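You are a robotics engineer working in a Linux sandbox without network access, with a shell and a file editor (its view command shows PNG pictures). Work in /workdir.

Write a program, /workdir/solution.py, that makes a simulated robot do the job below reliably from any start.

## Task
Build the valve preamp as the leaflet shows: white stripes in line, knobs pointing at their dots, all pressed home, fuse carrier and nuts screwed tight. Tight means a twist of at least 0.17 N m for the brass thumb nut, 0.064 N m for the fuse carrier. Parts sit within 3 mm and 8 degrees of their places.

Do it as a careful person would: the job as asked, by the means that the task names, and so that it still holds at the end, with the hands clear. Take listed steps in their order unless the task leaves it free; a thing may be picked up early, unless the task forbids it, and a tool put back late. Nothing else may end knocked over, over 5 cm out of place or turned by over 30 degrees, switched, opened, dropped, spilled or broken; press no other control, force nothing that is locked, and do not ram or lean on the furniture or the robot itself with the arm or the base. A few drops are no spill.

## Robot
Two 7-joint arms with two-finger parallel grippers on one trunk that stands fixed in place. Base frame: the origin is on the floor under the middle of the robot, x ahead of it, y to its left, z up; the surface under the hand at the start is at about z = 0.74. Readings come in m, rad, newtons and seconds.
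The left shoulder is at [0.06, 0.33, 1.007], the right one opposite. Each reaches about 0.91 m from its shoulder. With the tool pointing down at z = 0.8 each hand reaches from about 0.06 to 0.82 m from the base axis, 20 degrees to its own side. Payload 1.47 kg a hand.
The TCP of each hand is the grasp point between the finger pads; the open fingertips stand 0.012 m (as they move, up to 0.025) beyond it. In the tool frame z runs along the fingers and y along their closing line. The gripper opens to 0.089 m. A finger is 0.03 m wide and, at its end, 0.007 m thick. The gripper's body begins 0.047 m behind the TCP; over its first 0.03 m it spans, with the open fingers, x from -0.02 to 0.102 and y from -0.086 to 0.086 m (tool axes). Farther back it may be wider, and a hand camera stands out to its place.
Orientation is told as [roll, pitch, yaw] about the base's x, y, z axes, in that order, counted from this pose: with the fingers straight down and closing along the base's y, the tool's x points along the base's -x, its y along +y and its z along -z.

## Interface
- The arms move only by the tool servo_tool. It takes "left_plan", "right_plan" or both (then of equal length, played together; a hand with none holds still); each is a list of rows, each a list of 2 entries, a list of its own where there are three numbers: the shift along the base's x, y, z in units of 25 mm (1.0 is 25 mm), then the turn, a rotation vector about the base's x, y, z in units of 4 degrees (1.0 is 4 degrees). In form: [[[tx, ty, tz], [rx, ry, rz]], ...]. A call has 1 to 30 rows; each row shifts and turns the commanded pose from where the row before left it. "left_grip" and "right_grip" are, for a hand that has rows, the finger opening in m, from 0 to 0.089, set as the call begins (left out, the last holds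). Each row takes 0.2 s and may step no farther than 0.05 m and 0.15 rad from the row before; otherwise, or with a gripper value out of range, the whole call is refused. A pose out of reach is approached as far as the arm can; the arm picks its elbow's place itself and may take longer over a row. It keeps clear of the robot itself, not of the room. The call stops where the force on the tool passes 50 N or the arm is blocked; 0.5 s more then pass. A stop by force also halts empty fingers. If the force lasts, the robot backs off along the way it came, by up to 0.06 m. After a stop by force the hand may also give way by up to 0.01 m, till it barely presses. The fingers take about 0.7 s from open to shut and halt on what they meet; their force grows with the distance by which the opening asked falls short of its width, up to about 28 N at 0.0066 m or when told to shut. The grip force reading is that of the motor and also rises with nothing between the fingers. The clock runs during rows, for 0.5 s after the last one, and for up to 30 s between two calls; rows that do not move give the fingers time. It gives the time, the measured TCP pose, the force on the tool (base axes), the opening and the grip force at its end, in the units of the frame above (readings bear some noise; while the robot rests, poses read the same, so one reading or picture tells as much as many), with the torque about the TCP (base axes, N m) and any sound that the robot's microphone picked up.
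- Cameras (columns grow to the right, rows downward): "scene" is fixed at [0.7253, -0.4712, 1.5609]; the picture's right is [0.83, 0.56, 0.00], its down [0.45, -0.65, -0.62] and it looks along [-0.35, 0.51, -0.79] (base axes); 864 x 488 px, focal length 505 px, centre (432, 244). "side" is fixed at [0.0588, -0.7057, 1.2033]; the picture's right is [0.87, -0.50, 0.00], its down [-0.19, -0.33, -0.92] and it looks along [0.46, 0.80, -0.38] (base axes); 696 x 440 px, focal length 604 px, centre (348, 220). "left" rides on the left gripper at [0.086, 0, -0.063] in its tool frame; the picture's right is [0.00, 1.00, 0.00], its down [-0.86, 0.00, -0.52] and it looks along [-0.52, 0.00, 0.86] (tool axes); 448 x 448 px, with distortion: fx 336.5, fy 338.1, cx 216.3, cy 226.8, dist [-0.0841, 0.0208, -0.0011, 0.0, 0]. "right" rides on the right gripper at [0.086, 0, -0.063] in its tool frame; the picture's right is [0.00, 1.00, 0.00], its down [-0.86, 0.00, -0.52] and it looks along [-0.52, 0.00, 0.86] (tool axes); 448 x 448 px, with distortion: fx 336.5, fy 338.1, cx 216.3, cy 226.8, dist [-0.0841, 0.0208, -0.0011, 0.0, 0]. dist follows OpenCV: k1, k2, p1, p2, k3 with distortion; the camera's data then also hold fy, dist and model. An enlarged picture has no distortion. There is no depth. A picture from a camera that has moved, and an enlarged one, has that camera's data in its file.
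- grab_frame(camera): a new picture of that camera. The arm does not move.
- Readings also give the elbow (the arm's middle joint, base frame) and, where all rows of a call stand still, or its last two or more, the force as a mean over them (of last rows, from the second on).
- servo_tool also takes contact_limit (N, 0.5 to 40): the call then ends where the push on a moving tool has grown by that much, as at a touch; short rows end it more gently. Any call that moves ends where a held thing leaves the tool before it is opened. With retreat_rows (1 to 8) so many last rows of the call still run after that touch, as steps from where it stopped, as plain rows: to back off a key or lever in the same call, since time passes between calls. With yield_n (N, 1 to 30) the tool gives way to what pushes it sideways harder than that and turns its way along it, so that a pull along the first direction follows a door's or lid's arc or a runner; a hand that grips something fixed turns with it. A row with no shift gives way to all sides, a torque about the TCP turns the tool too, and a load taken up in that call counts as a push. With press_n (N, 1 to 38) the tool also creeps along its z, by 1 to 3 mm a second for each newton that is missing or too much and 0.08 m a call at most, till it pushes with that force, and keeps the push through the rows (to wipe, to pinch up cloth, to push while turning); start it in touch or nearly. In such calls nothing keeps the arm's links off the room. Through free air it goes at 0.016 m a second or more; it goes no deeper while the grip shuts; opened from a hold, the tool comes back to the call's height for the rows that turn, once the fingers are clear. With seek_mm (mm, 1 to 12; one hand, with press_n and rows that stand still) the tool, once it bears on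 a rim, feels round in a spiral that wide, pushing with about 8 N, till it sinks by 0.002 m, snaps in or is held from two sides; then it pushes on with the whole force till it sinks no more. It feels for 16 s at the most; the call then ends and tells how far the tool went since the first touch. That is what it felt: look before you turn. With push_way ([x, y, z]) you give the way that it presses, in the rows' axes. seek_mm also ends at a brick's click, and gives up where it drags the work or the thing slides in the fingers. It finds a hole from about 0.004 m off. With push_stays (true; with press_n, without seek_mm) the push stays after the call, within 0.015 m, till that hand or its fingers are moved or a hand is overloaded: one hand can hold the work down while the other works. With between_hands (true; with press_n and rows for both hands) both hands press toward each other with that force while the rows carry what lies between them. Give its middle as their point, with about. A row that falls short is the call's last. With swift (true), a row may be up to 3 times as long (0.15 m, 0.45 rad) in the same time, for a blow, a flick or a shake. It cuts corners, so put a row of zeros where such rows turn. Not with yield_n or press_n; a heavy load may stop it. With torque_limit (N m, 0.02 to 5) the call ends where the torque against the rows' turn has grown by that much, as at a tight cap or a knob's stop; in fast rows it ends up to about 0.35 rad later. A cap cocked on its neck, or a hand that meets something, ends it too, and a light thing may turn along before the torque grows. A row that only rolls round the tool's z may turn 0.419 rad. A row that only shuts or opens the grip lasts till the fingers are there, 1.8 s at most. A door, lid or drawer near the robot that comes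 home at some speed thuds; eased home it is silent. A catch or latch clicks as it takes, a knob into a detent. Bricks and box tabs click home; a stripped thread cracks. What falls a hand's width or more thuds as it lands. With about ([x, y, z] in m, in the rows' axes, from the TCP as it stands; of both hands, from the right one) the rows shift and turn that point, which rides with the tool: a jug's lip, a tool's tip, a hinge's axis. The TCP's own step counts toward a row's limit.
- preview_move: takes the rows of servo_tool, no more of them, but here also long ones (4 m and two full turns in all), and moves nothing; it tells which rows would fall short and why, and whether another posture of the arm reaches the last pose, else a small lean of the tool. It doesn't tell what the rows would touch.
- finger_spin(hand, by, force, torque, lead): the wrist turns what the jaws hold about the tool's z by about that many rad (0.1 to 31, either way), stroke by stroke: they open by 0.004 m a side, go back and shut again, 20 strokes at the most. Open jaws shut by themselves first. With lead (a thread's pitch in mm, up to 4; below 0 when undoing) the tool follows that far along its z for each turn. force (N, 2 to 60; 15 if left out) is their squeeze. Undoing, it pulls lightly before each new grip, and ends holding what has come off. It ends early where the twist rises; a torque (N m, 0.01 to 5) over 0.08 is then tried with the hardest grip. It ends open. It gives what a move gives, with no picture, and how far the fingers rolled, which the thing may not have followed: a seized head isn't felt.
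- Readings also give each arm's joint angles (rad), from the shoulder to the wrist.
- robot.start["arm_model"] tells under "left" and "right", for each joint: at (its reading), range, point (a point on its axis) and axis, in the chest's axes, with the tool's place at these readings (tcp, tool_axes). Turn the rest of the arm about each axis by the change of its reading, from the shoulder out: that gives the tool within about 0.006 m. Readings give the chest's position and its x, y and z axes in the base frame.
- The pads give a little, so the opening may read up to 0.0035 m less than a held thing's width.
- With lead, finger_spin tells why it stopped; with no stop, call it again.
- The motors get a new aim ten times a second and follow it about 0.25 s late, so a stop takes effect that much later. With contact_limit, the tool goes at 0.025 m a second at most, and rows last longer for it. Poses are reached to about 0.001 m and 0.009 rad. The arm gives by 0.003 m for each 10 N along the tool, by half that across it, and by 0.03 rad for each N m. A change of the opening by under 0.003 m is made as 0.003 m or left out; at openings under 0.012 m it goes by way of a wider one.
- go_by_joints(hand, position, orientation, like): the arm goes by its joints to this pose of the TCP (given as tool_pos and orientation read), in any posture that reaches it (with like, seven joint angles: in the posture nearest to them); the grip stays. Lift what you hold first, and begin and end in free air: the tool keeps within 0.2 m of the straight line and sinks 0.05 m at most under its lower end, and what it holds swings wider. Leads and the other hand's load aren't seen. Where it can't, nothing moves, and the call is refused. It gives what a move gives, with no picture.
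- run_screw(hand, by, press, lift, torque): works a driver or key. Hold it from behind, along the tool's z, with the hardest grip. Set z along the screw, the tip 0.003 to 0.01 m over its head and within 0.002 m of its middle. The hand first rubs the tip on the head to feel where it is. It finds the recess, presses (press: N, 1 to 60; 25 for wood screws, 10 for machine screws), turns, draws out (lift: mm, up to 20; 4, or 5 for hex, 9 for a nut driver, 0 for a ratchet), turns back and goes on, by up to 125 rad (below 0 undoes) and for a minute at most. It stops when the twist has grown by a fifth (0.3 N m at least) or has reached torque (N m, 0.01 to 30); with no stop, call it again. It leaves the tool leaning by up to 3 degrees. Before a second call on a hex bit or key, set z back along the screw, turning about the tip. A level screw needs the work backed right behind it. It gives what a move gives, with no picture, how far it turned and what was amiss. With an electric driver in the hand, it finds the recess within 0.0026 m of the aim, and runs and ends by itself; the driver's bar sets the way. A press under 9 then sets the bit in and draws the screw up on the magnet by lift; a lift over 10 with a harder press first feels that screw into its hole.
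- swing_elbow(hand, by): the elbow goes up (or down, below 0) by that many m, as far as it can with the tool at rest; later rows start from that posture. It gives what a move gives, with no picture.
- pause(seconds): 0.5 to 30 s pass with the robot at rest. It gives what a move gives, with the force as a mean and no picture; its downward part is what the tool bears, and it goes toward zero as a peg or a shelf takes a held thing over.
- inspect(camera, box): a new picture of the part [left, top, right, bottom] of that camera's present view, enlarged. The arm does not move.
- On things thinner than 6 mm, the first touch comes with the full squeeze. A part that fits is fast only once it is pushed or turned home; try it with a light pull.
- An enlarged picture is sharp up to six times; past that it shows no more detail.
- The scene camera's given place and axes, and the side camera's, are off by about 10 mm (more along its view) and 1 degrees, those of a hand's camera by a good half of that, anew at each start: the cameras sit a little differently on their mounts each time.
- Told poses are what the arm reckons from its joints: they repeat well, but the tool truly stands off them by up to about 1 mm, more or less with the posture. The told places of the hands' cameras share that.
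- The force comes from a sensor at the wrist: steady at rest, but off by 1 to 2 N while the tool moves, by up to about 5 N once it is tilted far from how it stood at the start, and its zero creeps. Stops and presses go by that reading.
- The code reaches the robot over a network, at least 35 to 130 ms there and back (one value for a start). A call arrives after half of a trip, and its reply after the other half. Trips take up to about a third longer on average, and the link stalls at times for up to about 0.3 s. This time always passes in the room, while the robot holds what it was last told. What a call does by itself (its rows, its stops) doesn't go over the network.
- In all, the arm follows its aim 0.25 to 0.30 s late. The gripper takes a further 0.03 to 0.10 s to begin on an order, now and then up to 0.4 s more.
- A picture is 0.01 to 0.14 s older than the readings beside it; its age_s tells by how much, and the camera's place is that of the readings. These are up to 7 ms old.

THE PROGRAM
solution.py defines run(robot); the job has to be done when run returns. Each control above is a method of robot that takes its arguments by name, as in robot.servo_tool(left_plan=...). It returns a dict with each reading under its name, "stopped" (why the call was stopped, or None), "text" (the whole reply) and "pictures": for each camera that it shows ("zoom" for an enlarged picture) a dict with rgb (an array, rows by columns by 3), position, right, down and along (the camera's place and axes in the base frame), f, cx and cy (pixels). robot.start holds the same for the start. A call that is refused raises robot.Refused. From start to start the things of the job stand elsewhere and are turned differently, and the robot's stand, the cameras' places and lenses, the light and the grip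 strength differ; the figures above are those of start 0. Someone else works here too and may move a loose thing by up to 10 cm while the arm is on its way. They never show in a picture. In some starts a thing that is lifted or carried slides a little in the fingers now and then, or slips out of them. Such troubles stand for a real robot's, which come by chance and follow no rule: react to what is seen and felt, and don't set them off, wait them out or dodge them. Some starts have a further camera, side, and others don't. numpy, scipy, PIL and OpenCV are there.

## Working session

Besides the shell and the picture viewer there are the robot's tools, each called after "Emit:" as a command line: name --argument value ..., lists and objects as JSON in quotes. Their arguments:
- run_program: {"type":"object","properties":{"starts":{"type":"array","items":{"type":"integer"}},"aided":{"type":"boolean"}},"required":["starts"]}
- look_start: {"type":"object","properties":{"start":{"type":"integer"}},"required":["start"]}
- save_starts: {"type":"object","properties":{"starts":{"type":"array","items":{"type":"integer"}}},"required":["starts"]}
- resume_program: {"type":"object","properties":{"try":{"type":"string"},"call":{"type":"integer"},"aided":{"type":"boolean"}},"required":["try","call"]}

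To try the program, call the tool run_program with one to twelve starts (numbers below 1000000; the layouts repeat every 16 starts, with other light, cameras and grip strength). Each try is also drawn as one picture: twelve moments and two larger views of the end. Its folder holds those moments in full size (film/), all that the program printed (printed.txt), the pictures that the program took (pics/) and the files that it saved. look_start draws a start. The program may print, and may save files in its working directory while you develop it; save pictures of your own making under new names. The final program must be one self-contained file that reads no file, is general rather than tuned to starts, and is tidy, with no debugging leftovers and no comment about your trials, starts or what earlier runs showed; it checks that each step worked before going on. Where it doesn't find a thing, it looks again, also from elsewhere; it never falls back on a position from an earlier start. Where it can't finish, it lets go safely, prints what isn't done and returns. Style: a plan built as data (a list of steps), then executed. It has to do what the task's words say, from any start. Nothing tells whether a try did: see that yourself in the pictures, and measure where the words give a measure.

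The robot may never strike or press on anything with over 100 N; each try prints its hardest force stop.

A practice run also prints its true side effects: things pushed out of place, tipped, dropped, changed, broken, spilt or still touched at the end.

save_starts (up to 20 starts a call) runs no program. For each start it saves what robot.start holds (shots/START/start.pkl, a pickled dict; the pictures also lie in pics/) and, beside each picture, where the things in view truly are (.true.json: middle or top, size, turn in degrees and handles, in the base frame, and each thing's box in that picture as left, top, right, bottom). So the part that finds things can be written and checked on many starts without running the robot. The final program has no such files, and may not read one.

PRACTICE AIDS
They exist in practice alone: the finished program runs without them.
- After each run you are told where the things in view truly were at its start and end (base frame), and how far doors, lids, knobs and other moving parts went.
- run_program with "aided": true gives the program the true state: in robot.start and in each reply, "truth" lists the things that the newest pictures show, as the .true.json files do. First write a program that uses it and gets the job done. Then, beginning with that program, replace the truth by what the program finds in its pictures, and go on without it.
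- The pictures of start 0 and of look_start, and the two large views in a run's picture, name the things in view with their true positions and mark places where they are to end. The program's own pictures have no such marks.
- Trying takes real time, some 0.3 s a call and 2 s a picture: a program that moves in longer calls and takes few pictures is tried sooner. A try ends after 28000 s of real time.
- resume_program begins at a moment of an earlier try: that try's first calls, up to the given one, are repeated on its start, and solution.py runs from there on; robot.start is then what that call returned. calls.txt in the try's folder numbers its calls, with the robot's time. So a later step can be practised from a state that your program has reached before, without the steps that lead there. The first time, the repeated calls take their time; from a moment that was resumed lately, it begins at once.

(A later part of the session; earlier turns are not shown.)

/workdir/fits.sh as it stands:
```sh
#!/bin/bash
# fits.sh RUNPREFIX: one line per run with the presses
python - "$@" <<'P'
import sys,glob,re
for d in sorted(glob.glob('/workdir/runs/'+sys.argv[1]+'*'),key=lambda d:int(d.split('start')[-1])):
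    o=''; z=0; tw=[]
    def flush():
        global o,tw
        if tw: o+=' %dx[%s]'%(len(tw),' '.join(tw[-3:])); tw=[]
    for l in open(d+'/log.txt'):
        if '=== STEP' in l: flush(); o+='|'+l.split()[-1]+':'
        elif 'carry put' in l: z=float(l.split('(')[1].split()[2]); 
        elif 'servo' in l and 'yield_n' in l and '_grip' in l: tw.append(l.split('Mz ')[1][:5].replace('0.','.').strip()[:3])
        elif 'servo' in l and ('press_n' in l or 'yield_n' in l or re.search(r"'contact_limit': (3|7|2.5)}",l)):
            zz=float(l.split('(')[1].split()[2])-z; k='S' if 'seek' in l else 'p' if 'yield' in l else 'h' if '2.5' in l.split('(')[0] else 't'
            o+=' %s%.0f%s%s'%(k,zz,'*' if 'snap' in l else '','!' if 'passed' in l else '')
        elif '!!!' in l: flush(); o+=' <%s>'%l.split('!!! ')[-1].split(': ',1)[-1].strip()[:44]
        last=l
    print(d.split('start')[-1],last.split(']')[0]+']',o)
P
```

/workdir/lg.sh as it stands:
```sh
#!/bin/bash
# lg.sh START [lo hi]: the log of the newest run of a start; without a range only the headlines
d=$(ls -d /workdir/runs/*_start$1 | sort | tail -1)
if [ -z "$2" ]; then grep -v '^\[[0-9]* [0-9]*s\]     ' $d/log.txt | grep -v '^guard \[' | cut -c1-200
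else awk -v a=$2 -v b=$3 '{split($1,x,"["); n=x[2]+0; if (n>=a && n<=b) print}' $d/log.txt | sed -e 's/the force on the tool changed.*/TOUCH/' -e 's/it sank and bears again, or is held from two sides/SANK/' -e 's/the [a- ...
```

```bash
cd /workdir && cat src/j_job.py; cat dev/wrap.py
```

```text
# ---------------------------------------------------------------- the job

@dataclass
class Step:
    """A part, the place of its foot on the chassis (mm), and how it goes home: pushed with a force (N)
    till it snaps in, or screwed down a thread (mm) till it takes a twist (N m). It first meets what
    takes it lead mm above its place, and needs the push for the last stiff mm. free_round tells
    that the hand has room to turn all round it."""
    name: str
    kind: str
    place: tuple
    lead: float = 20
    stiff: float = 0.0
    push: float = 0.0
    thread: float = 0.0
    twist: float = 0.0
    free_round: bool = False

    @property
    def home(self):
        return frame(p=np.array(self.place) * MM)


PLAN = [
    Step('valve V1', 'small valve', (-70, 58, 51), stiff=5, push=25),
    Step('valve V2', 'small valve', (0, 58, 51), stiff=5, push=25),
    Step('valve V3', 'large valve', (70, 58, 51), stiff=5, push=25),
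    Step('can over V1', 'can', (-70, 58, 51), lead=83, stiff=5, push=20),
    Step('can over V2', 'can', (0, 58, 51), lead=83, stiff=5, push=20),
    Step('capacitor C1', 'capacitor', (-25, 0, 52), stiff=5, push=25),
    Step('capacitor C2', 'capacitor', (40, 0, 52), stiff=5, push=25),
    Step('transformer T1', 'transformer', (-90, 0, 51), stiff=5, push=25),
    Step('fuse carrier F1', 'fuse carrier', (100, 0, 53), thread=3, twist=0.064),
    Step('knob GAIN', 'red knob', (-100, -58, 53), stiff=3, push=25),
    Step('knob TONE', 'blue knob', (-45, -58, 53), stiff=3, push=25),
    Step('knob LEVEL', 'yellow knob', (10, -58, 53), stiff=3, push=25),
    Step('valve guard', 'guard', (0, 58, 146)),
    Step('left thumb nut', 'nut', (-122, 58, 154), thread=6, twist=0.17, free_round=True),
    Step('right thumb nut', 'nut', (122, 58, 154), thread=6, twist=0.17, free_round=True)]

MOST_MOVES = 12
MARK_PLAY = 4.5 * DEG
HOLE_SEARCH = [np.vstack([np.zeros(3), ring(0, 0, 0, 1.4 * MM, 6)[:, :3]]),
               ring(0, 0, 0, 2.4 * MM, 11)[:, :3], ring(0, 0, 0, 3.5 * MM, 14)[:, :3]]
STROKE_STEP = 8 * DEG
SPIN_TRAVEL = 4 * MM
SEATED = 0.045
TWIST_MARGIN = 0.025


class Builder:
    """Carries out the steps."""

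    def __init__(self, robot):
        self.link = Link(robot)
        self.hands = [Hand(self.link, side) for side in ('left', 'right')]
        self.observer = Observer(self.hands)
        self.scene = self.observer.scene
        self.carrying = None
        self.up_to_date = False

    def carry_out(self, step):
        """Makes moves till the step's part is home; False if it can't be brought there."""
        for hand in self.hands:
            hand.failed_at.clear()
        for _ in range(MOST_MOVES):
            try:
                self.clear_hands()
                if not self.up_to_date:
                    self.observer.survey()
                    self.up_to_date = True
                if self.part_of(step) is None:
                    self.advance(step)
                if self.part_of(step) is not None:
                    if step.twist:
                        self.screw(step, self.part_of(step))
                    return True
            except Trouble as trouble:
                print(f'{step.name}: {trouble}')
                self.up_to_date = False
        return False

    def part_of(self, step):
        """The part that is in the step's place, or None."""
        return next((part for part in self.scene.fitted
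                     if part.kind.name == step.kind and np.allclose(part.pose, step.home)), None)

    def clear_hands(self):
        """Sets down what is held, and parks the arms."""
        if self.carrying:
            self.put_back(self.carrying)
        for hand in self.hands:
            hand.park(self.observer.room)

    def put_back(self, move):
        """Sets the held part down in a place that suits the way it sits in the fingers."""
        hand, part = move.hand, move.part
        try:
            hand.rise(HOVER)
            if hand.opening > 0.004:
                held = self.observer.held_pose(hand, part.kind.shape, inverse(move.grip.frame))
                planner = Planner([hand], self.scene, part, [replace(move.grip, frame=inverse(held))])
                way_down = planner.way_down(move.pick @ inverse(move.grip.frame))
                if way_down is None:
                    raise Trouble(f'there is no place for the {part.kind.name}')
                hand.load = way_down.load
                self.set_down(way_down)
        except Trouble as trouble:
            print(trouble)
            if hand.opening > 0.004:
                self.lower_blindly(hand, self.scene.room(without=part))
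        self.let_go(move)

    def lower_blindly(self, hand, room):
        """Lowers what the hand holds over a free spot of the mat, till it touches."""
        ways = (route(hand.arm, hand.joints, hand.pose, frame(hand.pose[:3, :3], place + 0.14 * UP), hand.balls, room)
                for place, _ in free_spots(self.scene.bench, room, 6))
        for way in filter(None, ways):
            hand.play(way[0])
            break
        hand.play(straight(hand.pose, moved(hand.pose, (TABLE - hand.pose[2, 3]) * UP), 0.01), contact_limit=3)

    def let_go(self, move):
        self.carrying, move.hand.load = None, move.hand.load[:0]
        move.hand.grip(move.grip.opening)
        move.hand.rise(HOVER)

    def advance(self, step):
        """Makes one move toward the step's goal."""
        kind, scene = KINDS[step.kind], self.scene
        goal = Rest(moved(scene.chassis @ step.home, step.thread * MM * UP))
        parts = sorted((part for part in scene.loose if part.kind is kind),
                       key=lambda part: (not part.upright, distance(part.middle, goal.pose[:3, 3])))
        if not parts:
            raise Trouble(f'no {kind.name} is to be seen')
        move = self.plan_move(parts, goal)
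        move.hand.failed_at.append(move.pick)
        self.pick(move)
        move.hand.failed_at[-1] = move.put
        if move.rest is goal:
            self.fit_in(move, step)
        else:
            self.set_down(move)
            self.let_go(move)
        move.hand.failed_at.pop()

    def plan_move(self, parts, goal):
        """A move for one of these parts, or else one that gives it room, by moving it or a neighbour."""
        scene = self.scene
        for part in parts:
            self.observer.study(part)
            move = Planner(self.hands, scene, part).next_move(goal)
            if move:
                return move
        if not any(hand.failed_at for hand in self.hands):
            for part in parts:
                for other in sorted(scene.loose, key=lambda other: distance(other.middle, part.middle)):
                    if distance(other.middle, part.middle) < 0.11 and other.kind.shape is not GUARD:
                        self.observer.study(other)
                        move = Planner(self.hands, scene, other).move_aside(part)
                        if move:
                            return move
        for hand in self.hands:
            hand.failed_at.clear()
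        raise Trouble(f'there is no way to take the {parts[0].kind.name}')

    def pick(self, move):
        hand, part, room = move.hand, move.part, self.scene.room(without=move.part)
        opening = next((wide for wide in np.minimum(move.grip.opening + np.array([0.012, 0.006]), FULL_OPENING)
                        if not room.lift(move.pick, finger_balls(wide), 3 * MM)), move.grip.opening)
        hand.grip(opening)
        hand.travel(moved(move.pick, HOVER * UP), self.scene.room(), rest=2)
        move.pick = self.observer.check_before_pick(hand, part) @ inverse(squared(part)) @ move.pick
        hand.settle(moved(move.pick, HOVER * UP))
        if hand.feel(move.pick, 4) and hand.pose[2, 3] > move.pick[2, 3] + 1.5 * MM:
            hand.rise(HOVER)
            raise Trouble(f'the fingers met something on their way to the {part.kind.name}')
        hand.settle(move.pick)
        hand.grip(0)
        if not -4 * MM < hand.opening - move.grip.width < 3 * MM:
            hand.grip(opening)
            hand.rise(HOVER)
            raise Trouble(f'the {part.kind.name} was not gripped as planned')
        self.carrying, hand.load = move, move.load
        hand.rise(HOVER)

    def carry(self, move, shape, base, rise):
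        """Brings the part over its rest on the chassis or the mat (shape, at base) and lines it up by sight.
        Gives the tool's pose for the part at the rest, and the base's pose as seen."""
        hand, part, room = move.hand, move.part, self.scene.room(without=move.part)
        hand.travel(moved(move.put, rise * UP), room, rest=2)
        if hand.opening < move.grip.width - 4 * MM:
            raise Trouble(f'the {part.kind.name} slipped out of the fingers')
        planned = inverse(move.grip.frame)
        held = self.observer.held_pose(hand, part.kind.shape, planned)
        seen, score = self.observer.check_before_put(hand, shape, base, move.rest.pose[:3, 3], part)
        if shape is CHASSIS_DETAIL and score < 0.6:
            raise Trouble('the chassis has moved')
        target = moved(move.put @ planned, (move.rest.pose[2, 3] - (move.put @ planned)[2, 3]) * UP)
        put = seen @ inverse(base) @ target @ inverse(held)
        if room.lift(put, move.grip.balls, 0) > move.rest.drop + 4 * MM or hand.arm.spare_reach(put) < 0:
            raise Trouble(f'the {part.kind.name} has shifted in the fingers')
        return put, seen

    def set_down(self, move):
        """Lowers the part onto the mat, or into a hole, which it feels for in ever wider rings."""
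        hand, kind, rest = move.hand, move.part.kind, move.rest
        depth = kind.spigot * rest.in_hole
        for offsets in HOLE_SEARCH if rest.in_hole else [np.zeros((1, 3))]:
            put, _ = self.carry(move, BENCH, self.scene.bench, depth + 0.02)
            drop = self.scene.room(without=move.part).lift(put, move.grip.balls, LEAST_GAP)
            for aim in moved(put, offsets):
                hand.settle(moved(aim, max(depth + 0.005, drop) * UP))
                hand.feel(moved(aim, (drop if drop else -3 * MM) * UP), 2.5, 0.002)
                if hand.pose[2, 3] - put[2, 3] < max(drop + MM, depth - 6 * MM, 4 * MM):
                    move.part.pose = rest.pose
                    return
                hand.move(straight(hand.pose, moved(hand.pose, 0.005 * UP)))
        raise Trouble(f'the {kind.name} would not go down')

    def fit_in(self, move, step):
        """Lowers the part into its place, feeling for the way in, pushes it home and lets it go."""
        hand, part, link = move.hand, move.part, self.link
        put, self.scene.chassis = self.carry(move, CHASSIS_DETAIL, self.scene.chassis, (step.lead + 15) * MM)
        hand.settle(moved(put, (step.lead + 3) * MM * UP))
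        part.pose, link.snapped = self.scene.chassis @ step.home, False
        entered = put[2, 3] + step.stiff * MM + 2.5 * MM
        hand.feel(moved(put, -3 * MM * UP), 7 if step.push else 3, 0.003)
        if hand.pose[2, 3] > entered and not link.snapped:
            hand.play(rest=3, press_n=10 if step.push else 8, seek_mm=3.5, push_way=DOWN)
        if hand.pose[2, 3] > entered + 0.5 * MM and not link.snapped:
            raise Trouble(f'the {step.kind} would not go in')
        if step.push:
            hand.push(step.push, max(hand.pose[2, 3] - put[2, 3], 0) + 2 * MM)
        self.let_go(move)
        if step.push and not link.snapped:
            self.press_top(hand, part, put)
        if part.kind.mark is not None:
            error = self.observer.mark_error(hand, part)
            if abs(error) > MARK_PLAY + part.refitted * DEG:
                print(f'{step.name}: its mark is {error / DEG:.0f} degrees off; fitting it anew')
                part.refitted += 1
                return
        self.scene.loose.remove(part)
        self.scene.fitted.append(Part(part.kind, step.home))

    def press_top(self, hand, part, like):
        """Pushes a part home with the shut fingertips, with the tool turned like this."""
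        R, top = like[:3, :3], point(part.pose, 0, 0, part.kind.shape.length)
        lowest = [-(PAD_HALF_WIDTH - 2 * MM) * np.sign(R[2, 0]) * (abs(R[2, 0]) > 0.1), 0, tip_depth(0)]
        pose = frame(R, top - R @ lowest)
        if self.scene.room(without=part).lift(pose, hand_balls(0), LEAST_GAP):
            raise Trouble(f'there is no room to push the {part.kind.name} home')
        hand.travel(moved(pose, 0.02 * UP), self.scene.room())
        hand.grip(0)
        hand.feel(moved(pose, -4 * MM * UP), 3)
        for force in (26, 36):
            if not self.link.snapped:
                hand.push(force, 8 * MM)
        hand.rise(HOVER)
        if not self.link.snapped:
            raise Trouble(f'the {part.kind.name} did not snap in')

    def plan_strokes(self, part):
        """The hand and the tool's poses for the longest clockwise stroke that there is room for."""
        shape, room = part.kind.shape, self.scene.room(without=part)
        seat = self.scene.chassis @ part.pose
        low = shape.drums[shape.main, 0]
        strokes = []
        for slant in np.array([0, -15, 15, -30, 30]) * DEG:
            grip = grip_at(slanted(slant), [0.02 * np.sin(slant), 0, low + 2.5 * MM + PAD_HALF_WIDTH * abs(np.sin(slant))],
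                           2 * shape.radius, 0)
            poses = seat @ frame(about_z(-np.arange(90) * STROKE_STEP)) @ grip.frame
            clear = room.lift(poses, grip.balls, LEAST_GAP) + room.lift(moved(poses, 0.01 * UP), grip.balls, 4 * MM) == 0
            for hand in self.hands:
                free = clear & (hand.arm.spare_reach(poses) > LEAST_SPARE_REACH)
                for first in range(45):
                    for count in range(np.cumprod(free[first:first + 25]).sum(), 4, -5):
                        strokes.append((12 / count + 6 * abs(slant) + distance(hand.arm.shoulder, seat[:3, 3]),
                                        hand, grip, poses[first:first + count]))
        for _, hand, grip, poses in sorted(strokes, key=lambda stroke: stroke[0]):
            way = route(hand.arm, hand.joints, hand.pose, poses[0], hand_balls(grip.opening), self.scene.room())
            if way and hand.arm.follow(way[1], poses, room) is not None:
                return hand, grip, poses
        raise Trouble(f'there is no room to turn the {part.kind.name}')

    def screw(self, step, part):
        """Takes the part from above and screws it tight."""
        self.clear_hands()
        hand, grip, stroke = self.plan_strokes(part)
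        start = moved(stroke[0], SPIN_TRAVEL * step.free_round * UP)
        hand.grip(grip.opening + 0.002)
        hand.travel(moved(start, HOVER * UP), self.scene.room())
        try:
            if hand.feel(start, 4):
                raise Trouble(f'the fingers met something on their way to the {step.kind}')
            hand.settle(start)
            hand.grip(grip.width - 3 * MM)
            if abs(hand.opening - grip.width) > 2.5 * MM:
                self.scene.fitted.remove(part)
                raise Trouble(f'the {step.kind} is not in its place')
            if not (self.spin_tight(step, hand) if step.free_round else self.stroke_tight(step, hand, grip, stroke)):
                raise Trouble(f'the {step.kind} does not come tight')
        finally:
            hand.grip(grip.opening)
            hand.rise(HOVER)

    def spin_tight(self, step, hand):
        """Spins the gripped part down its thread; True once it has taken the twist in two grips running."""
        height, taken = hand.pose[2, 3], 0
        for _ in range(7):
            reply = self.link.call('finger_spin', hand=hand.side, by=31, force=20, torque=1.4 * step.twist, lead=1)
            slip = re.search(r'at about ([\d.]+) N m', reply['stopped'] or '')
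            twisted = 'torque asked' in (reply['stopped'] or '') or slip and float(slip[1]) > step.twist + TWIST_MARGIN
            rolled = float(re.search(r'fingers rolled: (-?[\d.]+)', reply['text'])[1])
            if twisted and taken and (slip or rolled < 0.6):
                return True
            taken = twisted
            hand.settle(moved(hand.pose, (height - hand.pose[2, 3]) * UP))
        return False

    def stroke_tight(self, step, hand, grip, stroke):
        """Turns the part stroke by stroke, with a grip no harder than it needs; True once it has twice taken the twist."""
        squeeze, twists, turned = 3 * MM, [0, 0], 0
        while min(twists[-2:]) < step.twist + TWIST_MARGIN:
            if turned > (step.thread + 5) * 2 * np.pi or sum(twist > SEATED for twist in twists) > 12:
                return False
            way = stroke[:5] if twists[-1] > SEATED else stroke
            hand.twist(-np.arange(1, len(way)) * STROKE_STEP, grip.width - squeeze)
            drift, loaded = hand.pose[:3, 3] - way[-1, :3, 3], hand.torque
            hand.grip(grip.opening)
            twists.append(loaded - hand.torque)
            turned += (len(way) - 1) * STROKE_STEP
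            if SEATED < twists[-1] < step.twist + TWIST_MARGIN:
                squeeze += 2 * MM
            stroke = moved(stroke, np.clip(drift, -1.5 * MM, 1.5 * MM) * [0.6, 0.6, 0])
            hand.move(stroke[len(way) - 1::-1])
        return True

    def build(self, steps):
        """Carries out the steps in their order; gives those that are not done."""
        done = 0
        while done < len(steps) and self.carry_out(steps[done]):
            done += 1
        try:
            self.clear_hands()
        except Trouble as trouble:
            print(trouble)
        return steps[done:]


def run(robot):
    undone = Builder(robot).build(PLAN)
    print('Not done: ' + ', '.join(step.name for step in undone) if undone else 'The preamp is built.')


# ================= DEV LOGGING (not part of the final program)
import pickle, time, traceback
np.set_printoptions(precision=1, suppress=True, linewidth=200)
LOG = open('log.txt', 'w')
STATE = {'n': 0, 't': 0, 'truth': {}, 'pics': 0}
def log(*a):
    print('[%d %.0fs]' % (STATE['n'], STATE['t']), *a, file=LOG, flush=True)
def _ps(T):
    y, l = yaw_and_lean(T); return '(%.1f %.1f %.1f y%.1f l%.1f,%.1f)' % (*T[:3, 3] * 1e3, y / DEG, *l[:2] / DEG)
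def _pp(T):
    return '(%.1f %.1f %.1f h%.1f ax %.2f %.2f %.2f)' % (*T[:3, 3] * 1e3, heading(T) / DEG, *T[:3, 2])
_call = Link.call
def call(self, control, **a):
    STATE['n'] += 1
    r = _call(self, control, **a)
    STATE['t'] = r.get('time_s', STATE['t'])
    if control == 'inspect': STATE['pics'] += 1
    if 'left_tool_pos' in r and control != 'inspect':
        side = a.get('hand') or ('left' if 'left_plan' in a else 'right'); h = STATE['hands'][side]
        o = {k: (round(v, 4) if isinstance(v, float) else v) for k, v in a.items() if 'plan' not in k and k not in ('position', 'orientation', 'like', 'push_way')}
        extra = [l for l in r['text'].split('\n') if 'heard' in l or 'first touch' in l or 'fingers rolled' in l or l.startswith('strokes')]
        log('   ', control[:5], side[0], len(a.get(side + '_plan', [])), o or '', _ps(h.pose), 'F', h.reading('contact_force'), 'Mz %.3f' % h.reading('wrist_torque')[2], 'w %.1f' % (h.opening * 1e3),
            (r['stopped'] or '').split('hand): ')[-1][:70], *[e[:110] for e in extra])
    return r
Link.call = call
def spy(owner, name, show):
    f = getattr(owner, name) if owner else globals()[name]
    def g(*a, **k):
        t = time.process_time(); r = f(*a, **k)
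        try:
            s = show(r, *a)
            if s: log(name, s, '%.1fs' % (time.process_time() - t))
        except Exception: log(traceback.format_exc())
        return r
    setattr(owner, name, g) if owner else globals().__setitem__(name, g)
def _move(m):
    return m and '%s %s w%.1f c%.1f pick %s put %s hole=%s' % (m.hand.side, m.part.kind.name, m.grip.width * 1e3, m.grip.cost, _ps(m.pick), _ps(m.put), m.rest.in_hole)
def _diff(a, b):
    return 'd %s r %s' % ((b[:3, 3] - a[:3, 3]) * 1e3, rotation_vector(b[:3, :3] @ a[:3, :3].T) / DEG)
LAST = {}
spy(None, 'likeness', lambda r, *a: LAST.__setitem__('like', r))
spy(None, 'match', lambda r, *a: LAST.__setitem__('match', LAST.get('match', [])[-1:] + [round(float(r), 2)]))
spy(None, 'find_mark', lambda r, *a: LAST.__setitem__('mark', '%.0f %.3f' % (r[0] / DEG, r[1])))
spy(None, 'examine', lambda r, *a: LAST.__setitem__('exam', LAST.get('exam', [])[-1:] + [round(float(r[0]), 2)]))
spy(Observer, 'survey', lambda r, o: 'chassis %s bench %s\n' % (_pp(o.scene.chassis), _pp(o.scene.bench)) + ' '.join('%s %s' % (p.kind.name, p.middle * 1e3) for p in o.scene.loose))
spy(Observer, 'calibrate', lambda r, o, *a: '%s %s' % ([h.mount_error * 1e3 for h in o.hands], LAST['match']))
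spy(Observer, 'study', lambda r, o, p: '%s %s mid %s %s mark %s' % (p.kind.name, _pp(p.pose), p.middle * 1e3, LAST['exam'], LAST.get('mark') if p.marked else None))
spy(Observer, 'check_before_pick', lambda r, o, h, p: '%s like %.2f' % (_diff(squared(p), r), LAST['like']))
spy(Observer, 'held_pose', lambda r, o, h, s, held: '%s %s' % (_diff(held, r), LAST['match']))
spy(Observer, 'check_before_put', lambda r, o, h, s, T, target, p: 'd %s yaw %.2f match %.2f' % ((point(r[0] @ inverse(T), *target) - target) * 1e3, wrap(heading(r[0]) - heading(T)) / DEG, r[1]))
spy(Observer, 'mark_error', lambda r, o, h, p: '%s %.0f (%s)' % (p.kind.name, r / DEG, LAST.get('mark')))
spy(Planner, 'way_down', lambda r, *a: str(_move(r)))
spy(Builder, 'plan_move', lambda r, *a: _move(r))
spy(Builder, 'carry', lambda r, *a: 'put ' + _ps(r[0]))
spy(Builder, 'plan_strokes', lambda r, *a: '%s %s %d' % (r[0].side, _ps(r[2][0]), len(r[2])))
_print = print
def print(*a, **k):
    _print(*a, **k)
    if 'file' not in k: log('!!!', *a)
def _dump(b):
    sc = b.scene
    return dict(bench=sc.bench, chassis=sc.chassis, loose=[(p.kind.name, p.pose) for p in sc.loose], fitted=[(p.kind.name, p.pose) for p in sc.fitted],
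                mount=[h.mount_error for h in b.hands], surveys=b.observer.surveys)
_carry_out = Builder.carry_out
def carry_out(self, step):
    STATE['hands'] = {h.side: h for h in self.hands}
    log('=== STEP', step.name)
    STATE.setdefault('saves', {})[step.name] = (STATE['n'], _dump(self)); pickle.dump(STATE['saves'], open('saves.pkl', 'wb'))
    try: return _carry_out(self, step)
    except Exception: log(traceback.format_exc()); raise
Builder.carry_out = carry_out
_VIEWS = open('views.bin', 'wb')
_view_init = View.__init__
def view_init(self, shot, hand):
    _view_init(self, shot, hand); self.n = STATE['n']
    z = {k: v for k, v in shot.items() if k != 'rgb'}; z['rgb'] = cv2.imencode('.jpg', shot['rgb'], [1, 97])[1]
    pickle.dump((self.n, hand.side, z, hand.pose, hand.opening, hand.mount_error.copy()), _VIEWS); _VIEWS.flush()
View.__init__ = view_init
_EV = open('events.bin', 'wb')
def event(tag, **k):
    pickle.dump((STATE['n'], tag, k), _EV); _EV.flush()
spy(Observer, 'study', lambda r, o, p: event('study', kind=p.kind.name, pose=p.pose, marked=p.marked))
spy(Observer, 'check_before_pick', lambda r, o, h, p: event('hover', kind=p.kind.name, pose=r))
spy(Observer, 'held_pose', lambda r, o, h, s, held: event('held', kind=[k for k in KINDS if KINDS[k].shape is s][0], pose=h.pose @ r, before=h.pose @ held))
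spy(Observer, 'check_before_put', lambda r, o, h, s, T, target, p: event('base', kind='chassis' if s is CHASSIS_DETAIL else 'bench', pose=r[0]))
spy(Builder, 'advance', lambda r, b, s: event('scene', scene=_dump(b)))
spy(Observer, 'survey', lambda r, o: event('scene', scene=dict(bench=o.scene.bench, chassis=o.scene.chassis, loose=[(p.kind.name, p.pose) for p in o.scene.loose], fitted=[(p.kind.name, p.pose) for p in o.scene.fitted], mount=[h.mount_error for h in o.hands])))
_builder_init = Builder.__init__
def builder_init(self, robot):
    pickle.dump({k: v for k, v in robot.start.items() if k in ('arm_model', 'pictures', 'chest axes', 'chest position')}, open('start.pkl', 'wb'))
    _builder_init(self, robot)
Builder.__init__ = builder_init
```

```bash
cd /workdir && ./fits.sh 037; ./lg.sh 41 | tail -60 | cut -c1-180
```

```text
3 [521 1297s] |GAIN: t1 p-4*|guard: t-1|nut: t-1|nut: t-0 <the right hand has no way there> <the right hand has no way there> <the right hand has no way there> <the right hand has no way there> <the right hand has no way there> <the right hand has no way there> <right thumb nut>
7 [280 1000s] |GAIN: h2 t12 S1 p-3*|guard: t-0|nut: t4 S-0|nut: t0 <The preamp is built.>
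8 [245 888s] |GAIN: t2 p-2*|guard: t-0|nut: t3 S-0|nut: t1 <The preamp is built.>
41 [543 1533s] |GAIN: <the red knob has moved> t2 p0* <its mark is 12 degrees off; fitting it anew> <the chassis has moved> h1 t2 p-5*|guard: t-0|nut: <the left hand was stopped: stopped in row 5 > t0|nut: t0 <The preamp is built.>
43 [422 1281s] |GAIN: <the red knob has moved> t1 p-1*|guard: t-0|nut: t6 S0|nut: <the chassis has moved> h-0 t2 <The preamp is built.>
45 [330 1063s] |GAIN: t1 p-3*|guard: t-1|nut: <the left hand was stopped: stopped in row 5 > t4 S-1|nut: t-0 <The preamp is built.>
46 [250 949s] |GAIN: t12 S2 p-3*|guard: t-0|nut: t4 S-0|nut: t-0 <The preamp is built.>
47 [240 873s] |GAIN: t2 p-2*|guard: t0|nut: t5 S-1|nut: t4 S-0 <The preamp is built.>
[104 251s] plan_move right red knob w25.0 c1.6 pick (533.8 -288.0 782.4 y-102.0 l0.0,0.0) put (498.9 92.9 835.3 y148.6 l0.0,0.0) hole=False 1.6s
[107 260s] !!! knob GAIN: the red knob has moved
[171 366s] survey chassis (558.7 -12.0 752.1 h-91.4 ax 0.00 -0.00 1.00) bench (559.1 -12.3 752.0 h-91.3 ax 0.00 -0.00 1.00)
[183 430s] study red knob (518.2 -306.7 752.5 h13.0 ax 0.00 -0.00 1.00) mid [ 518.2 -306.7  761.9] [0.92, 0.92] mark 190 0.171 0.5s
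[183 430s] plan_move right red knob w25.0 c1.6 pick (518.2 -306.7 782.7 y103.0 l0.0,0.0) put (503.1 89.4 835.3 y-1.4 l0.0,0.0) hole=False 1.6s
[186 439s] check_before_pick d [ 0.3 -0.3 -0. ] r [ 0.  0. -0.] like 0.70 0.0s
[196 459s] held_pose d [ 1.9 -0.2  7.2] r [-0.  -0.3 -0. ] [0.37, 0.76] 0.0s
[197 459s] check_before_put d [0.8 0.2 0.1] yaw -0.00 match 0.89 0.0s
[197 459s] carry put (506.0 89.8 842.6 y-1.4 l-0.0,0.3) 0.1s
[206 475s] mark_error red knob 12 (12 0.122) 0.1s
[206 475s] !!! knob GAIN: its mark is 12 degrees off; fitting it anew
[220 519s] study red knob (503.2 88.5 805.2 h-79.4 ax 0.00 -0.00 1.00) mid [503.2  88.5 814.6] [0.97, 0.97] mark 12 0.170 0.4s
[220 519s] plan_move left red knob w25.0 c1.3 pick (503.2 88.5 833.2 y55.6 l0.0,0.0) put (503.9 89.6 833.2 y43.6 l0.0,0.0) hole=False 1.5s
[223 529s] check_before_pick d [-0.3 -0.2 -0. ] r [-0. -0.  0.] like 0.78 0.0s
[230 539s] held_pose d [-0.5  0.2  0.5] r [-0.  -2.6 -0. ] [0.75, 0.74] 0.0s
[231 539s] check_before_put d [ 2.3  1.6 -0. ] yaw -0.01 match 0.36 0.0s
[231 539s] !!! knob GAIN: the chassis has moved
[233 540s] held_pose d [-0.6  0.1  0.4] r [-0.  -2.6 -0. ] [0.75, 0.74] 0.0s
[233 540s] way_down left red knob w25.0 c1.3 pick (504.3 90.3 903.2 y43.6 l0.1,0.4) put (424.8 -9.6 780.4 y-31.3 l1.3,2.2) hole=False 0.3s
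[235 545s] held_pose d [-0.7 -0.5  0.1] r [ 0. -1.  0.] [0.64, 0.66] 0.0s
[236 545s] check_before_put d [-0.7  0.  -0. ] yaw -0.02 match 0.57 0.0s
[236 545s] carry put (424.1 -9.0 780.5 y-31.4 l1.8,3.0) 0.1s
[305 652s] survey chassis (555.1 -7.7 752.2 h-91.1 ax 0.00 -0.00 1.00) bench (559.1 -12.3 752.0 h-91.3 ax 0.00 -0.00 1.00)
[316 712s] study red knob (425.3 -9.0 752.4 h-165.4 ax -0.00 0.00 1.00) mid [425.3  -9.  761.8] [0.94, 0.94] mark 286 0.171 0.4s
[316 712s] plan_move left red knob w25.0 c1.3 pick (425.3 -9.0 780.4 y149.6 l0.0,0.0) put (499.0 93.3 833.2 y-136.1 l0.0,0.0) hole=False 1.6s
[320 723s] check_before_pick d [-0.4 -0.9 -0. ] r [ 0.  0. -0.] like 0.70 0.0s
[329 737s] held_pose d [-0.8 -0.2 -0.2] r [ 0.  -0.2  0. ] [0.74, 0.74] 0.0s
[330 737s] check_before_put d [ 0.7 -0.4 -0.1] yaw -0.05 match 0.92 0.0s
[330 737s] carry put (500.2 93.3 832.9 y-136.1 l0.1,-0.1) 0.1s
[340 761s] mark_error red knob 0 (0 0.123) 0.1s
[340 761s] === STEP valve guard
[352 798s] study guard (550.9 -371.4 761.7 h-1.4 ax 0.00 0.00 1.00) mid [ 550.9 -371.4  765.7] [0.93, 0.93] mark None 0.5s
[352 798s] plan_move right guard w40.0 c0.8 pick (550.9 -371.4 779.6 y-1.4 l0.0,0.0) put (613.7 -9.3 916.0 y-91.1 l0.0,0.0) hole=False 0.8s
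[356 808s] check_before_pick d [-0.1  0.3 -0.1] r [0. 0. 0.] like 0.88 0.0s
[362 824s] held_pose d [-1.2 -0.4 -0.1] r [ 0.   0.3 -0. ] [0.89, 0.73] 0.0s
[363 824s] check_before_put d [ 0.1  0.8 -0.1] yaw 0.00 match 0.90 0.0s
[363 824s] carry put (614.3 -7.3 915.8 y-91.1 l-0.3,0.0) 0.2s
[368 833s] === STEP left thumb nut
[380 871s] study nut (456.4 279.6 752.3 h3.0 ax 0.00 0.00 1.00) mid [456.4 279.6 760.3] [0.82, 0.82] mark None 0.4s
[380 871s] plan_move left nut w25.0 c1.6 pick (456.4 279.6 780.3 y-87.0 l0.0,0.0) put (616.2 113.4 940.0 y43.9 l0.0,0.0) hole=False 1.4s
[383 880s] check_before_pick d [-0.1  0.5 -0.1] r [ 0. -0.  0.] like 0.72 0.0s
[389 889s] !!! left thumb nut: the left hand was stopped: stopped in row 5 (left hand): the held thing left the tool; the commanded pose is now the measured one
[457 1004s] survey chassis (555.2 -7.7 752.2 h-91.1 ax 0.00 -0.00 1.00) bench (559.1 -12.3 752.0 h-91.3 ax 0.00 -0.00 1.00)
capacitor [ 584.  -232.2  792.8] capacitor [ 513.8 -230.4  792.8] transformer [767.4 277.  769.1] blue knob [ 582.1 -302.1  762. ] yellow knob [ 454.4 -297.9  761.9] nut [513.2 331
[466 1059s] study nut (466.4 278.7 752.1 h171.0 ax 0.00 0.00 1.00) mid [466.4 278.7 760.1] [0.85, 0.85] mark None 0.4s
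[466 1059s] plan_move left nut w25.0 c1.6 pick (466.4 278.7 780.1 y171.0 l0.0,0.0) put (615.5 113.2 940.2 y-151.1 l0.0,0.0) hole=False 1.6s
[469 1068s] check_before_pick d [ 0.5 -0.2 -0. ] r [0. 0. 0.] like 0.68 0.0s
[476 1080s] held_pose d [-0.3  0.   0.1] r [ 0.  -0.1  0. ] [0.68, 0.69] 0.0s
[477 1080s] check_before_put d [-0.2 -0.6  0. ] yaw 0.00 match 0.85 0.0s
[477 1080s] carry put (615.4 112.7 940.3 y-151.1 l0.1,-0.1) 0.1s
[484 1096s] plan_strokes left (615.3 112.6 934.2 y-91.1 l0.0,0.0) 25 0.1s
[498 1272s] === STEP right thumb nut
[509 1306s] study nut (513.5 331.9 752.1 h-174.2 ax 0.01 0.01 1.00) mid [513.6 331.9 760.1] [0.83, 0.83] mark None 0.4s
[509 1306s] plan_move left nut w25.0 c2.0 pick (513.5 332.4 782.7 y95.8 l-14.9,-1.5) put (610.5 -131.1 942.8 y133.9 l-10.8,-10.4) hole=False 1.8s
[512 1315s] check_before_pick d [ 0.2 -0.3 -0. ] r [ 0. -0.  0.] like 0.77 0.1s
[519 1330s] held_pose d [-0.6  1.  -0.1] r [0.  0.1 0. ] [0.81, 0.78] 0.1s
[520 1330s] check_before_put d [-0.3 -0.6  0.1] yaw 0.02 match 0.83 0.1s
[520 1330s] carry put (611.4 -131.5 942.9 y134.0 l-10.7,-10.3) 0.2s
[527 1348s] plan_strokes right (610.5 -132.0 934.3 y-91.0 l0.0,0.0) 25 0.1s
[543 1533s] !!! The preamp is built.
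```

```bash
cd /workdir && ./lg.sh 41 186 232 | cut -c1-170; echo; ./lg.sh 41 484 498
```

```text
[186] check_before_pick d [ 0.3 -0.3 -0. ] r [ 0.  0. -0.] like 0.70 0.0s
[187] r 2  (518.1 -308.0 818.0 y102.8 l-0.0,0.1) F [-0.3 -0.4  0.4] Mz 0.010 w 43.5 
[188] r 2  (518.4 -306.4 817.9 y103.3 l-0.0,0.1) F [-0.2 -0.3  0.5] Mz 0.010 w 43.5 
[189] r 9 {contact_limit: 4} (518.7 -307.6 781.9 y102.9 l0.2,-0.3) F [-0.2 -0.3  0.2] Mz 0.010 w 43.5 
[190] r 2  (518.4 -306.6 783.2 y102.9 l-0.2,0.2) F [-0.1 -0.4  0.3] Mz 0.010 w 43.5 
[191] r 2  (518.5 -306.6 782.0 y102.9 l-0.1,0.2) F [-0.2 -0.1  0.3] Mz 0.010 w 43.5 
[192] r 5 {right_grip: 0.0} (518.4 -307.4 781.9 y103.2 l0.1,-0.1) F [-0.1 -0.3  0.4] Mz 0.010 w 24.9 
[193] r 5  (518.1 -306.4 817.6 y103.2 l0.2,-0.1) F [-0.1 -0.3  0.2] Mz 0.010 w 24.9 
[194] r 30  (507.6 -25.6 870.6 y-76.5 l0.3,-0.0) F [ 0.  -0.2  0.2] Mz 0.020 w 24.3 
[195] r 15  (502.4 90.3 870.0 y-1.6 l0.0,0.1) F [ 0.1 -0.3  0.3] Mz 0.010 w 24.3 
[196] held_pose d [ 1.9 -0.2  7.2] r [-0.  -0.3 -0. ] [0.37, 0.76] 0.0s
[197] check_before_put d [0.8 0.2 0.1] yaw -0.00 match 0.89 0.0s
[197] carry put (506.0 89.8 842.6 y-1.4 l-0.0,0.3) 0.1s
[198] r 2  (505.8 90.5 865.2 y-1.1 l0.0,0.1) F [-0.1 -0.2  0.5] Mz 0.020 w 24.3 
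[199] r 2  (506.2 89.5 866.3 y-1.6 l-0.2,0.6) F [-0.2 -0.2  0.3] Mz 0.020 w 24.3 
[200] r 10 {contact_limit: 7} (506.4 89.7 844.5 y-1.2 l0.0,0.1) F [0. 0. 1.] Mz 0.010 w 24.3 TOUCH
[201] r 20 {yield_n: 1.5, contact_limit: 25} (505.8 89.7 843.1 y-1.2 l-0.0,-0.2) F [-0.5 -0.7  1.3] Mz 0.020 w 24.3 TOUCH
[202] r 5 {right_grip: 0.032} (505.8 89.7 843.2 y-1.2 l-0.0,-0.2) F [-0.1 -0.1  0.4] Mz 0.010 w 31.5 
[203] r 5  (506.6 90.0 878.5 y-1.2 l-0.0,-0.3) F [0.  0.  0.3] Mz 0.010 w 31.5 
[204] r 7  (495.2 89.5 922.6 y-1.3 l-0.0,-1.6) F [-0.1 -0.3  0.6] Mz 0.010 w 31.5 
[205] r 5 {right_grip: 0.089} (495.3 89.5 922.5 y-1.3 l-0.0,-1.6) F [-0.1 -0.3  0.5] Mz 0.010 w 88.7 
[206] mark_error red knob 12 (12 0.122) 0.1s
[206] !!! knob GAIN: its mark is 12 degrees off; fitting it anew
[207] r 30  (362.1 -397.6 1118.0 y-178.5 l-0.2,-0.2) F [-0.1 -0.1  0.3] Mz 0.010 w 88.7 
[208] r 7  (338.9 -482.0 1144.3 y151.3 l0.1,0.1) F [-0.1 -0.2  0.2] Mz 0.010 w 88.7 
[209] go_by r 0 {hand: right} (338.6 -482.6 1144.4 y151.5 l0.1,0.1) F [ 0.  -0.1  0.5] Mz 0.010 w 88.7 
[210] l 30  (466.4 105.4 960.2 y32.1 l0.4,-1.4) F [ 0.3  0.2 -0.3] Mz 0.010 w 88.7 
[211] l 5  (475.1 79.6 939.8 y20.0 l0.7,-1.5) F [ 0.1  0.4 -0.2] Mz 0.010 w 88.7 
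[213] l 24  (528.9 70.0 939.6 y140.1 l1.1,1.4) F [ 0.3  0.3 -0.2] Mz 0.010 w 88.7 
[215] l 24  (508.9 121.7 940.0 y-100.1 l-1.9,0.3) F [ 0.3  0.2 -0.3] Mz 0.010 w 88.7 
[217] l 16  (525.9 92.5 923.5 y-169.2 l-0.2,1.7) F [ 0.2  0.3 -0.5] Mz 0.010 w 88.7 
[219] l 28  (337.9 483.3 1143.1 y-151.6 l0.0,0.2) F [ 0.5  0.3 -0.5] Mz 0.010 w 88.7 
[220] go_by l 0 {hand: left} (339.1 482.4 1144.3 y-151.2 l0.1,-0.1) F [ 0.4  0.4 -0.5] Mz 0.010 w 88.7 
[220] study red knob (503.2 88.5 805.2 h-79.4 ax 0.00 -0.00 1.00) mid [503.2  88.5 814.6] [0.97, 0.97] mark 12 0.170 0.4s
[220] plan_move left red knob w25.0 c1.3 pick (503.2 88.5 833.2 y55.6 l0.0,0.0) put (503.9 89.6 833.2 y43.6 l0.0,0.0) hole=False 1.5s
[221] l 5 {left_grip: 0.044} (338.9 482.3 1144.5 y-151.2 l0.1,-0.2) F [ 0.4  0.4 -0.5] Mz 0.010 w 44.5 
[222] l 30  (502.8 89.4 869.1 y55.6 l0.1,0.1) F [ 0.5  0.4 -0.3] Mz 0.010 w 44.5 
[223] check_before_pick d [-0.3 -0.2 -0. ] r [-0. -0.  0.] like 0.78 0.0s
[224] l 2  (502.1 88.7 867.4 y55.6 l0.1,0.1) F [ 0.5  0.2 -0.3] Mz 0.000 w 44.5 
[225] l 2  (503.4 88.7 868.6 y55.7 l-0.0,-0.3) F [ 0.3  0.3 -0.5] Mz 0.000 w 44.5 
[226] l 9 {contact_limit: 4} (502.4 88.1 833.3 y55.6 l-0.0,-0.1) F [ 0.3  0.5 -0.2] Mz 0.010 w 44.5 
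[227] l 5 {left_grip: 0.0} (503.3 87.6 833.6 y55.6 l-0.1,-0.3) F [ 2.5 -1.4 -0.4] Mz 0.010 w 24.9 
[228] l 5  (502.4 88.2 868.7 y55.7 l-0.0,-0.2) F [ 0.2  0.4 -0.7] Mz 0.010 w 25.3  heard: pop
[229] l 6  (504.2 89.7 868.2 y43.6 l-0.2,-0.2) F [ 0.2  0.3 -0.7] Mz 0.010 w 25.3 
[230] held_pose d [-0.5  0.2  0.5] r [-0.  -2.6 -0. ] [0.75, 0.74] 0.0s
[231] check_before_put d [ 2.3  1.6 -0. ] yaw -0.01 match 0.36 0.0s
[231] !!! knob GAIN: the chassis has moved
[232] l 5  (504.3 90.3 903.2 y43.6 l0.1,0.4) F [ 0.3  0.1 -0.3] Mz 0.010 w 25.3 

[484] go_by l 0 {hand: left} (338.6 482.7 1143.9 y-151.2 l-0.1,-0.4) F [ 0.2  1.  -0.5] Mz 0.000 w 31.9 
[484] plan_strokes left (615.3 112.6 934.2 y-91.1 l0.0,0.0) 25 0.1s
[485] l 5 {left_grip: 0.034} (338.5 482.8 1144.1 y-151.2 l-0.1,-0.4) F [ 0.4  1.  -0.4] Mz 0.000 w 31.9 
[486] l 28  (616.6 112.5 974.3 y-91.0 l-0.6,0.4) F [ 0.3  0.9 -0.7] Mz 0.010 w 35.2 
[487] l 9 {contact_limit: 4} (614.4 112.0 938.7 y-91.1 l0.4,-0.2) F [ 0.3  1.1 -0.3] Mz 0.000 w 35.2 
[488] l 2  (615.2 112.6 938.0 y-91.1 l0.1,0.2) F [ 0.2  0.9 -0.4] Mz 0.010 w 35.2 
[489] l 5 {left_grip: 0.022} (616.2 113.4 938.1 y-91.0 l-0.2,-0.1) F [ 2.5  1.2 -0.4] Mz 0.010 w 24.3 
[490] finge l 0 {hand: left, by: 31, force: 20, torque: 0.238, lead: 1} (616.0 112.8 935.2 y-31.6 l1.0,0.5) F [-0.2  1.  -0.5] Mz 0.000 w 37.6  fingers rolled: 20.944 strokes: 7
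[491] l 2  (616.0 112.6 938.3 y-31.6 l1.0,0.5) F [ 0.2  1.4 -0.8] Mz 0.000 w 37.6 
[492] finge l 0 {hand: left, by: 31, force: 20, torque: 0.238, lead: 1} (616.4 113.1 935.8 y-21.5 l0.9,-0.0) F [ 0.1  0.9 -0.5] Mz -0.010 w 37.6  fingers rolled: 15.533 strokes: 6
[493] l 2  (616.3 113.1 937.4 y-21.5 l0.9,-0.0) F [ 0.3  0.8 -0.5] Mz -0.010 w 37.6 
[494] l 2  (617.3 113.7 938.7 y-21.5 l0.9,-0.0) F [ 0.1  0.8 -0.5] Mz -0.010 w 37.6 
[495] finge l 0 {hand: left, by: 31, force: 20, torque: 0.238, lead: 1} (615.8 111.9 938.5 y70.9 l1.1,0.2) F [ 0.2  0.9 -0.5] Mz -0.020 w 36.9 the twist at the wrist rose to the torque asked for fingers rolled:
[496] finge l 0 {hand: left, by: 31, force: 20, torque: 0.238, lead: 1} (615.8 112.1 938.7 y70.0 l1.1,0.2) F [ 0.2  1.  -0.2] Mz -0.020 w 37.6 the twist at the wrist rose to the torque asked for fingers rolled:
[497] l 5 {left_grip: 0.032} (615.8 112.1 938.7 y70.0 l1.1,0.2) F [ 0.1  1.2 -0.2] Mz -0.020 w 31.5 
[498] l 5  (616.4 112.3 973.4 y69.9 l1.1,0.1) F [ 0.1  1.  -0.4] Mz -0.010 w 31.5 
[498] === STEP right thumb nut
```

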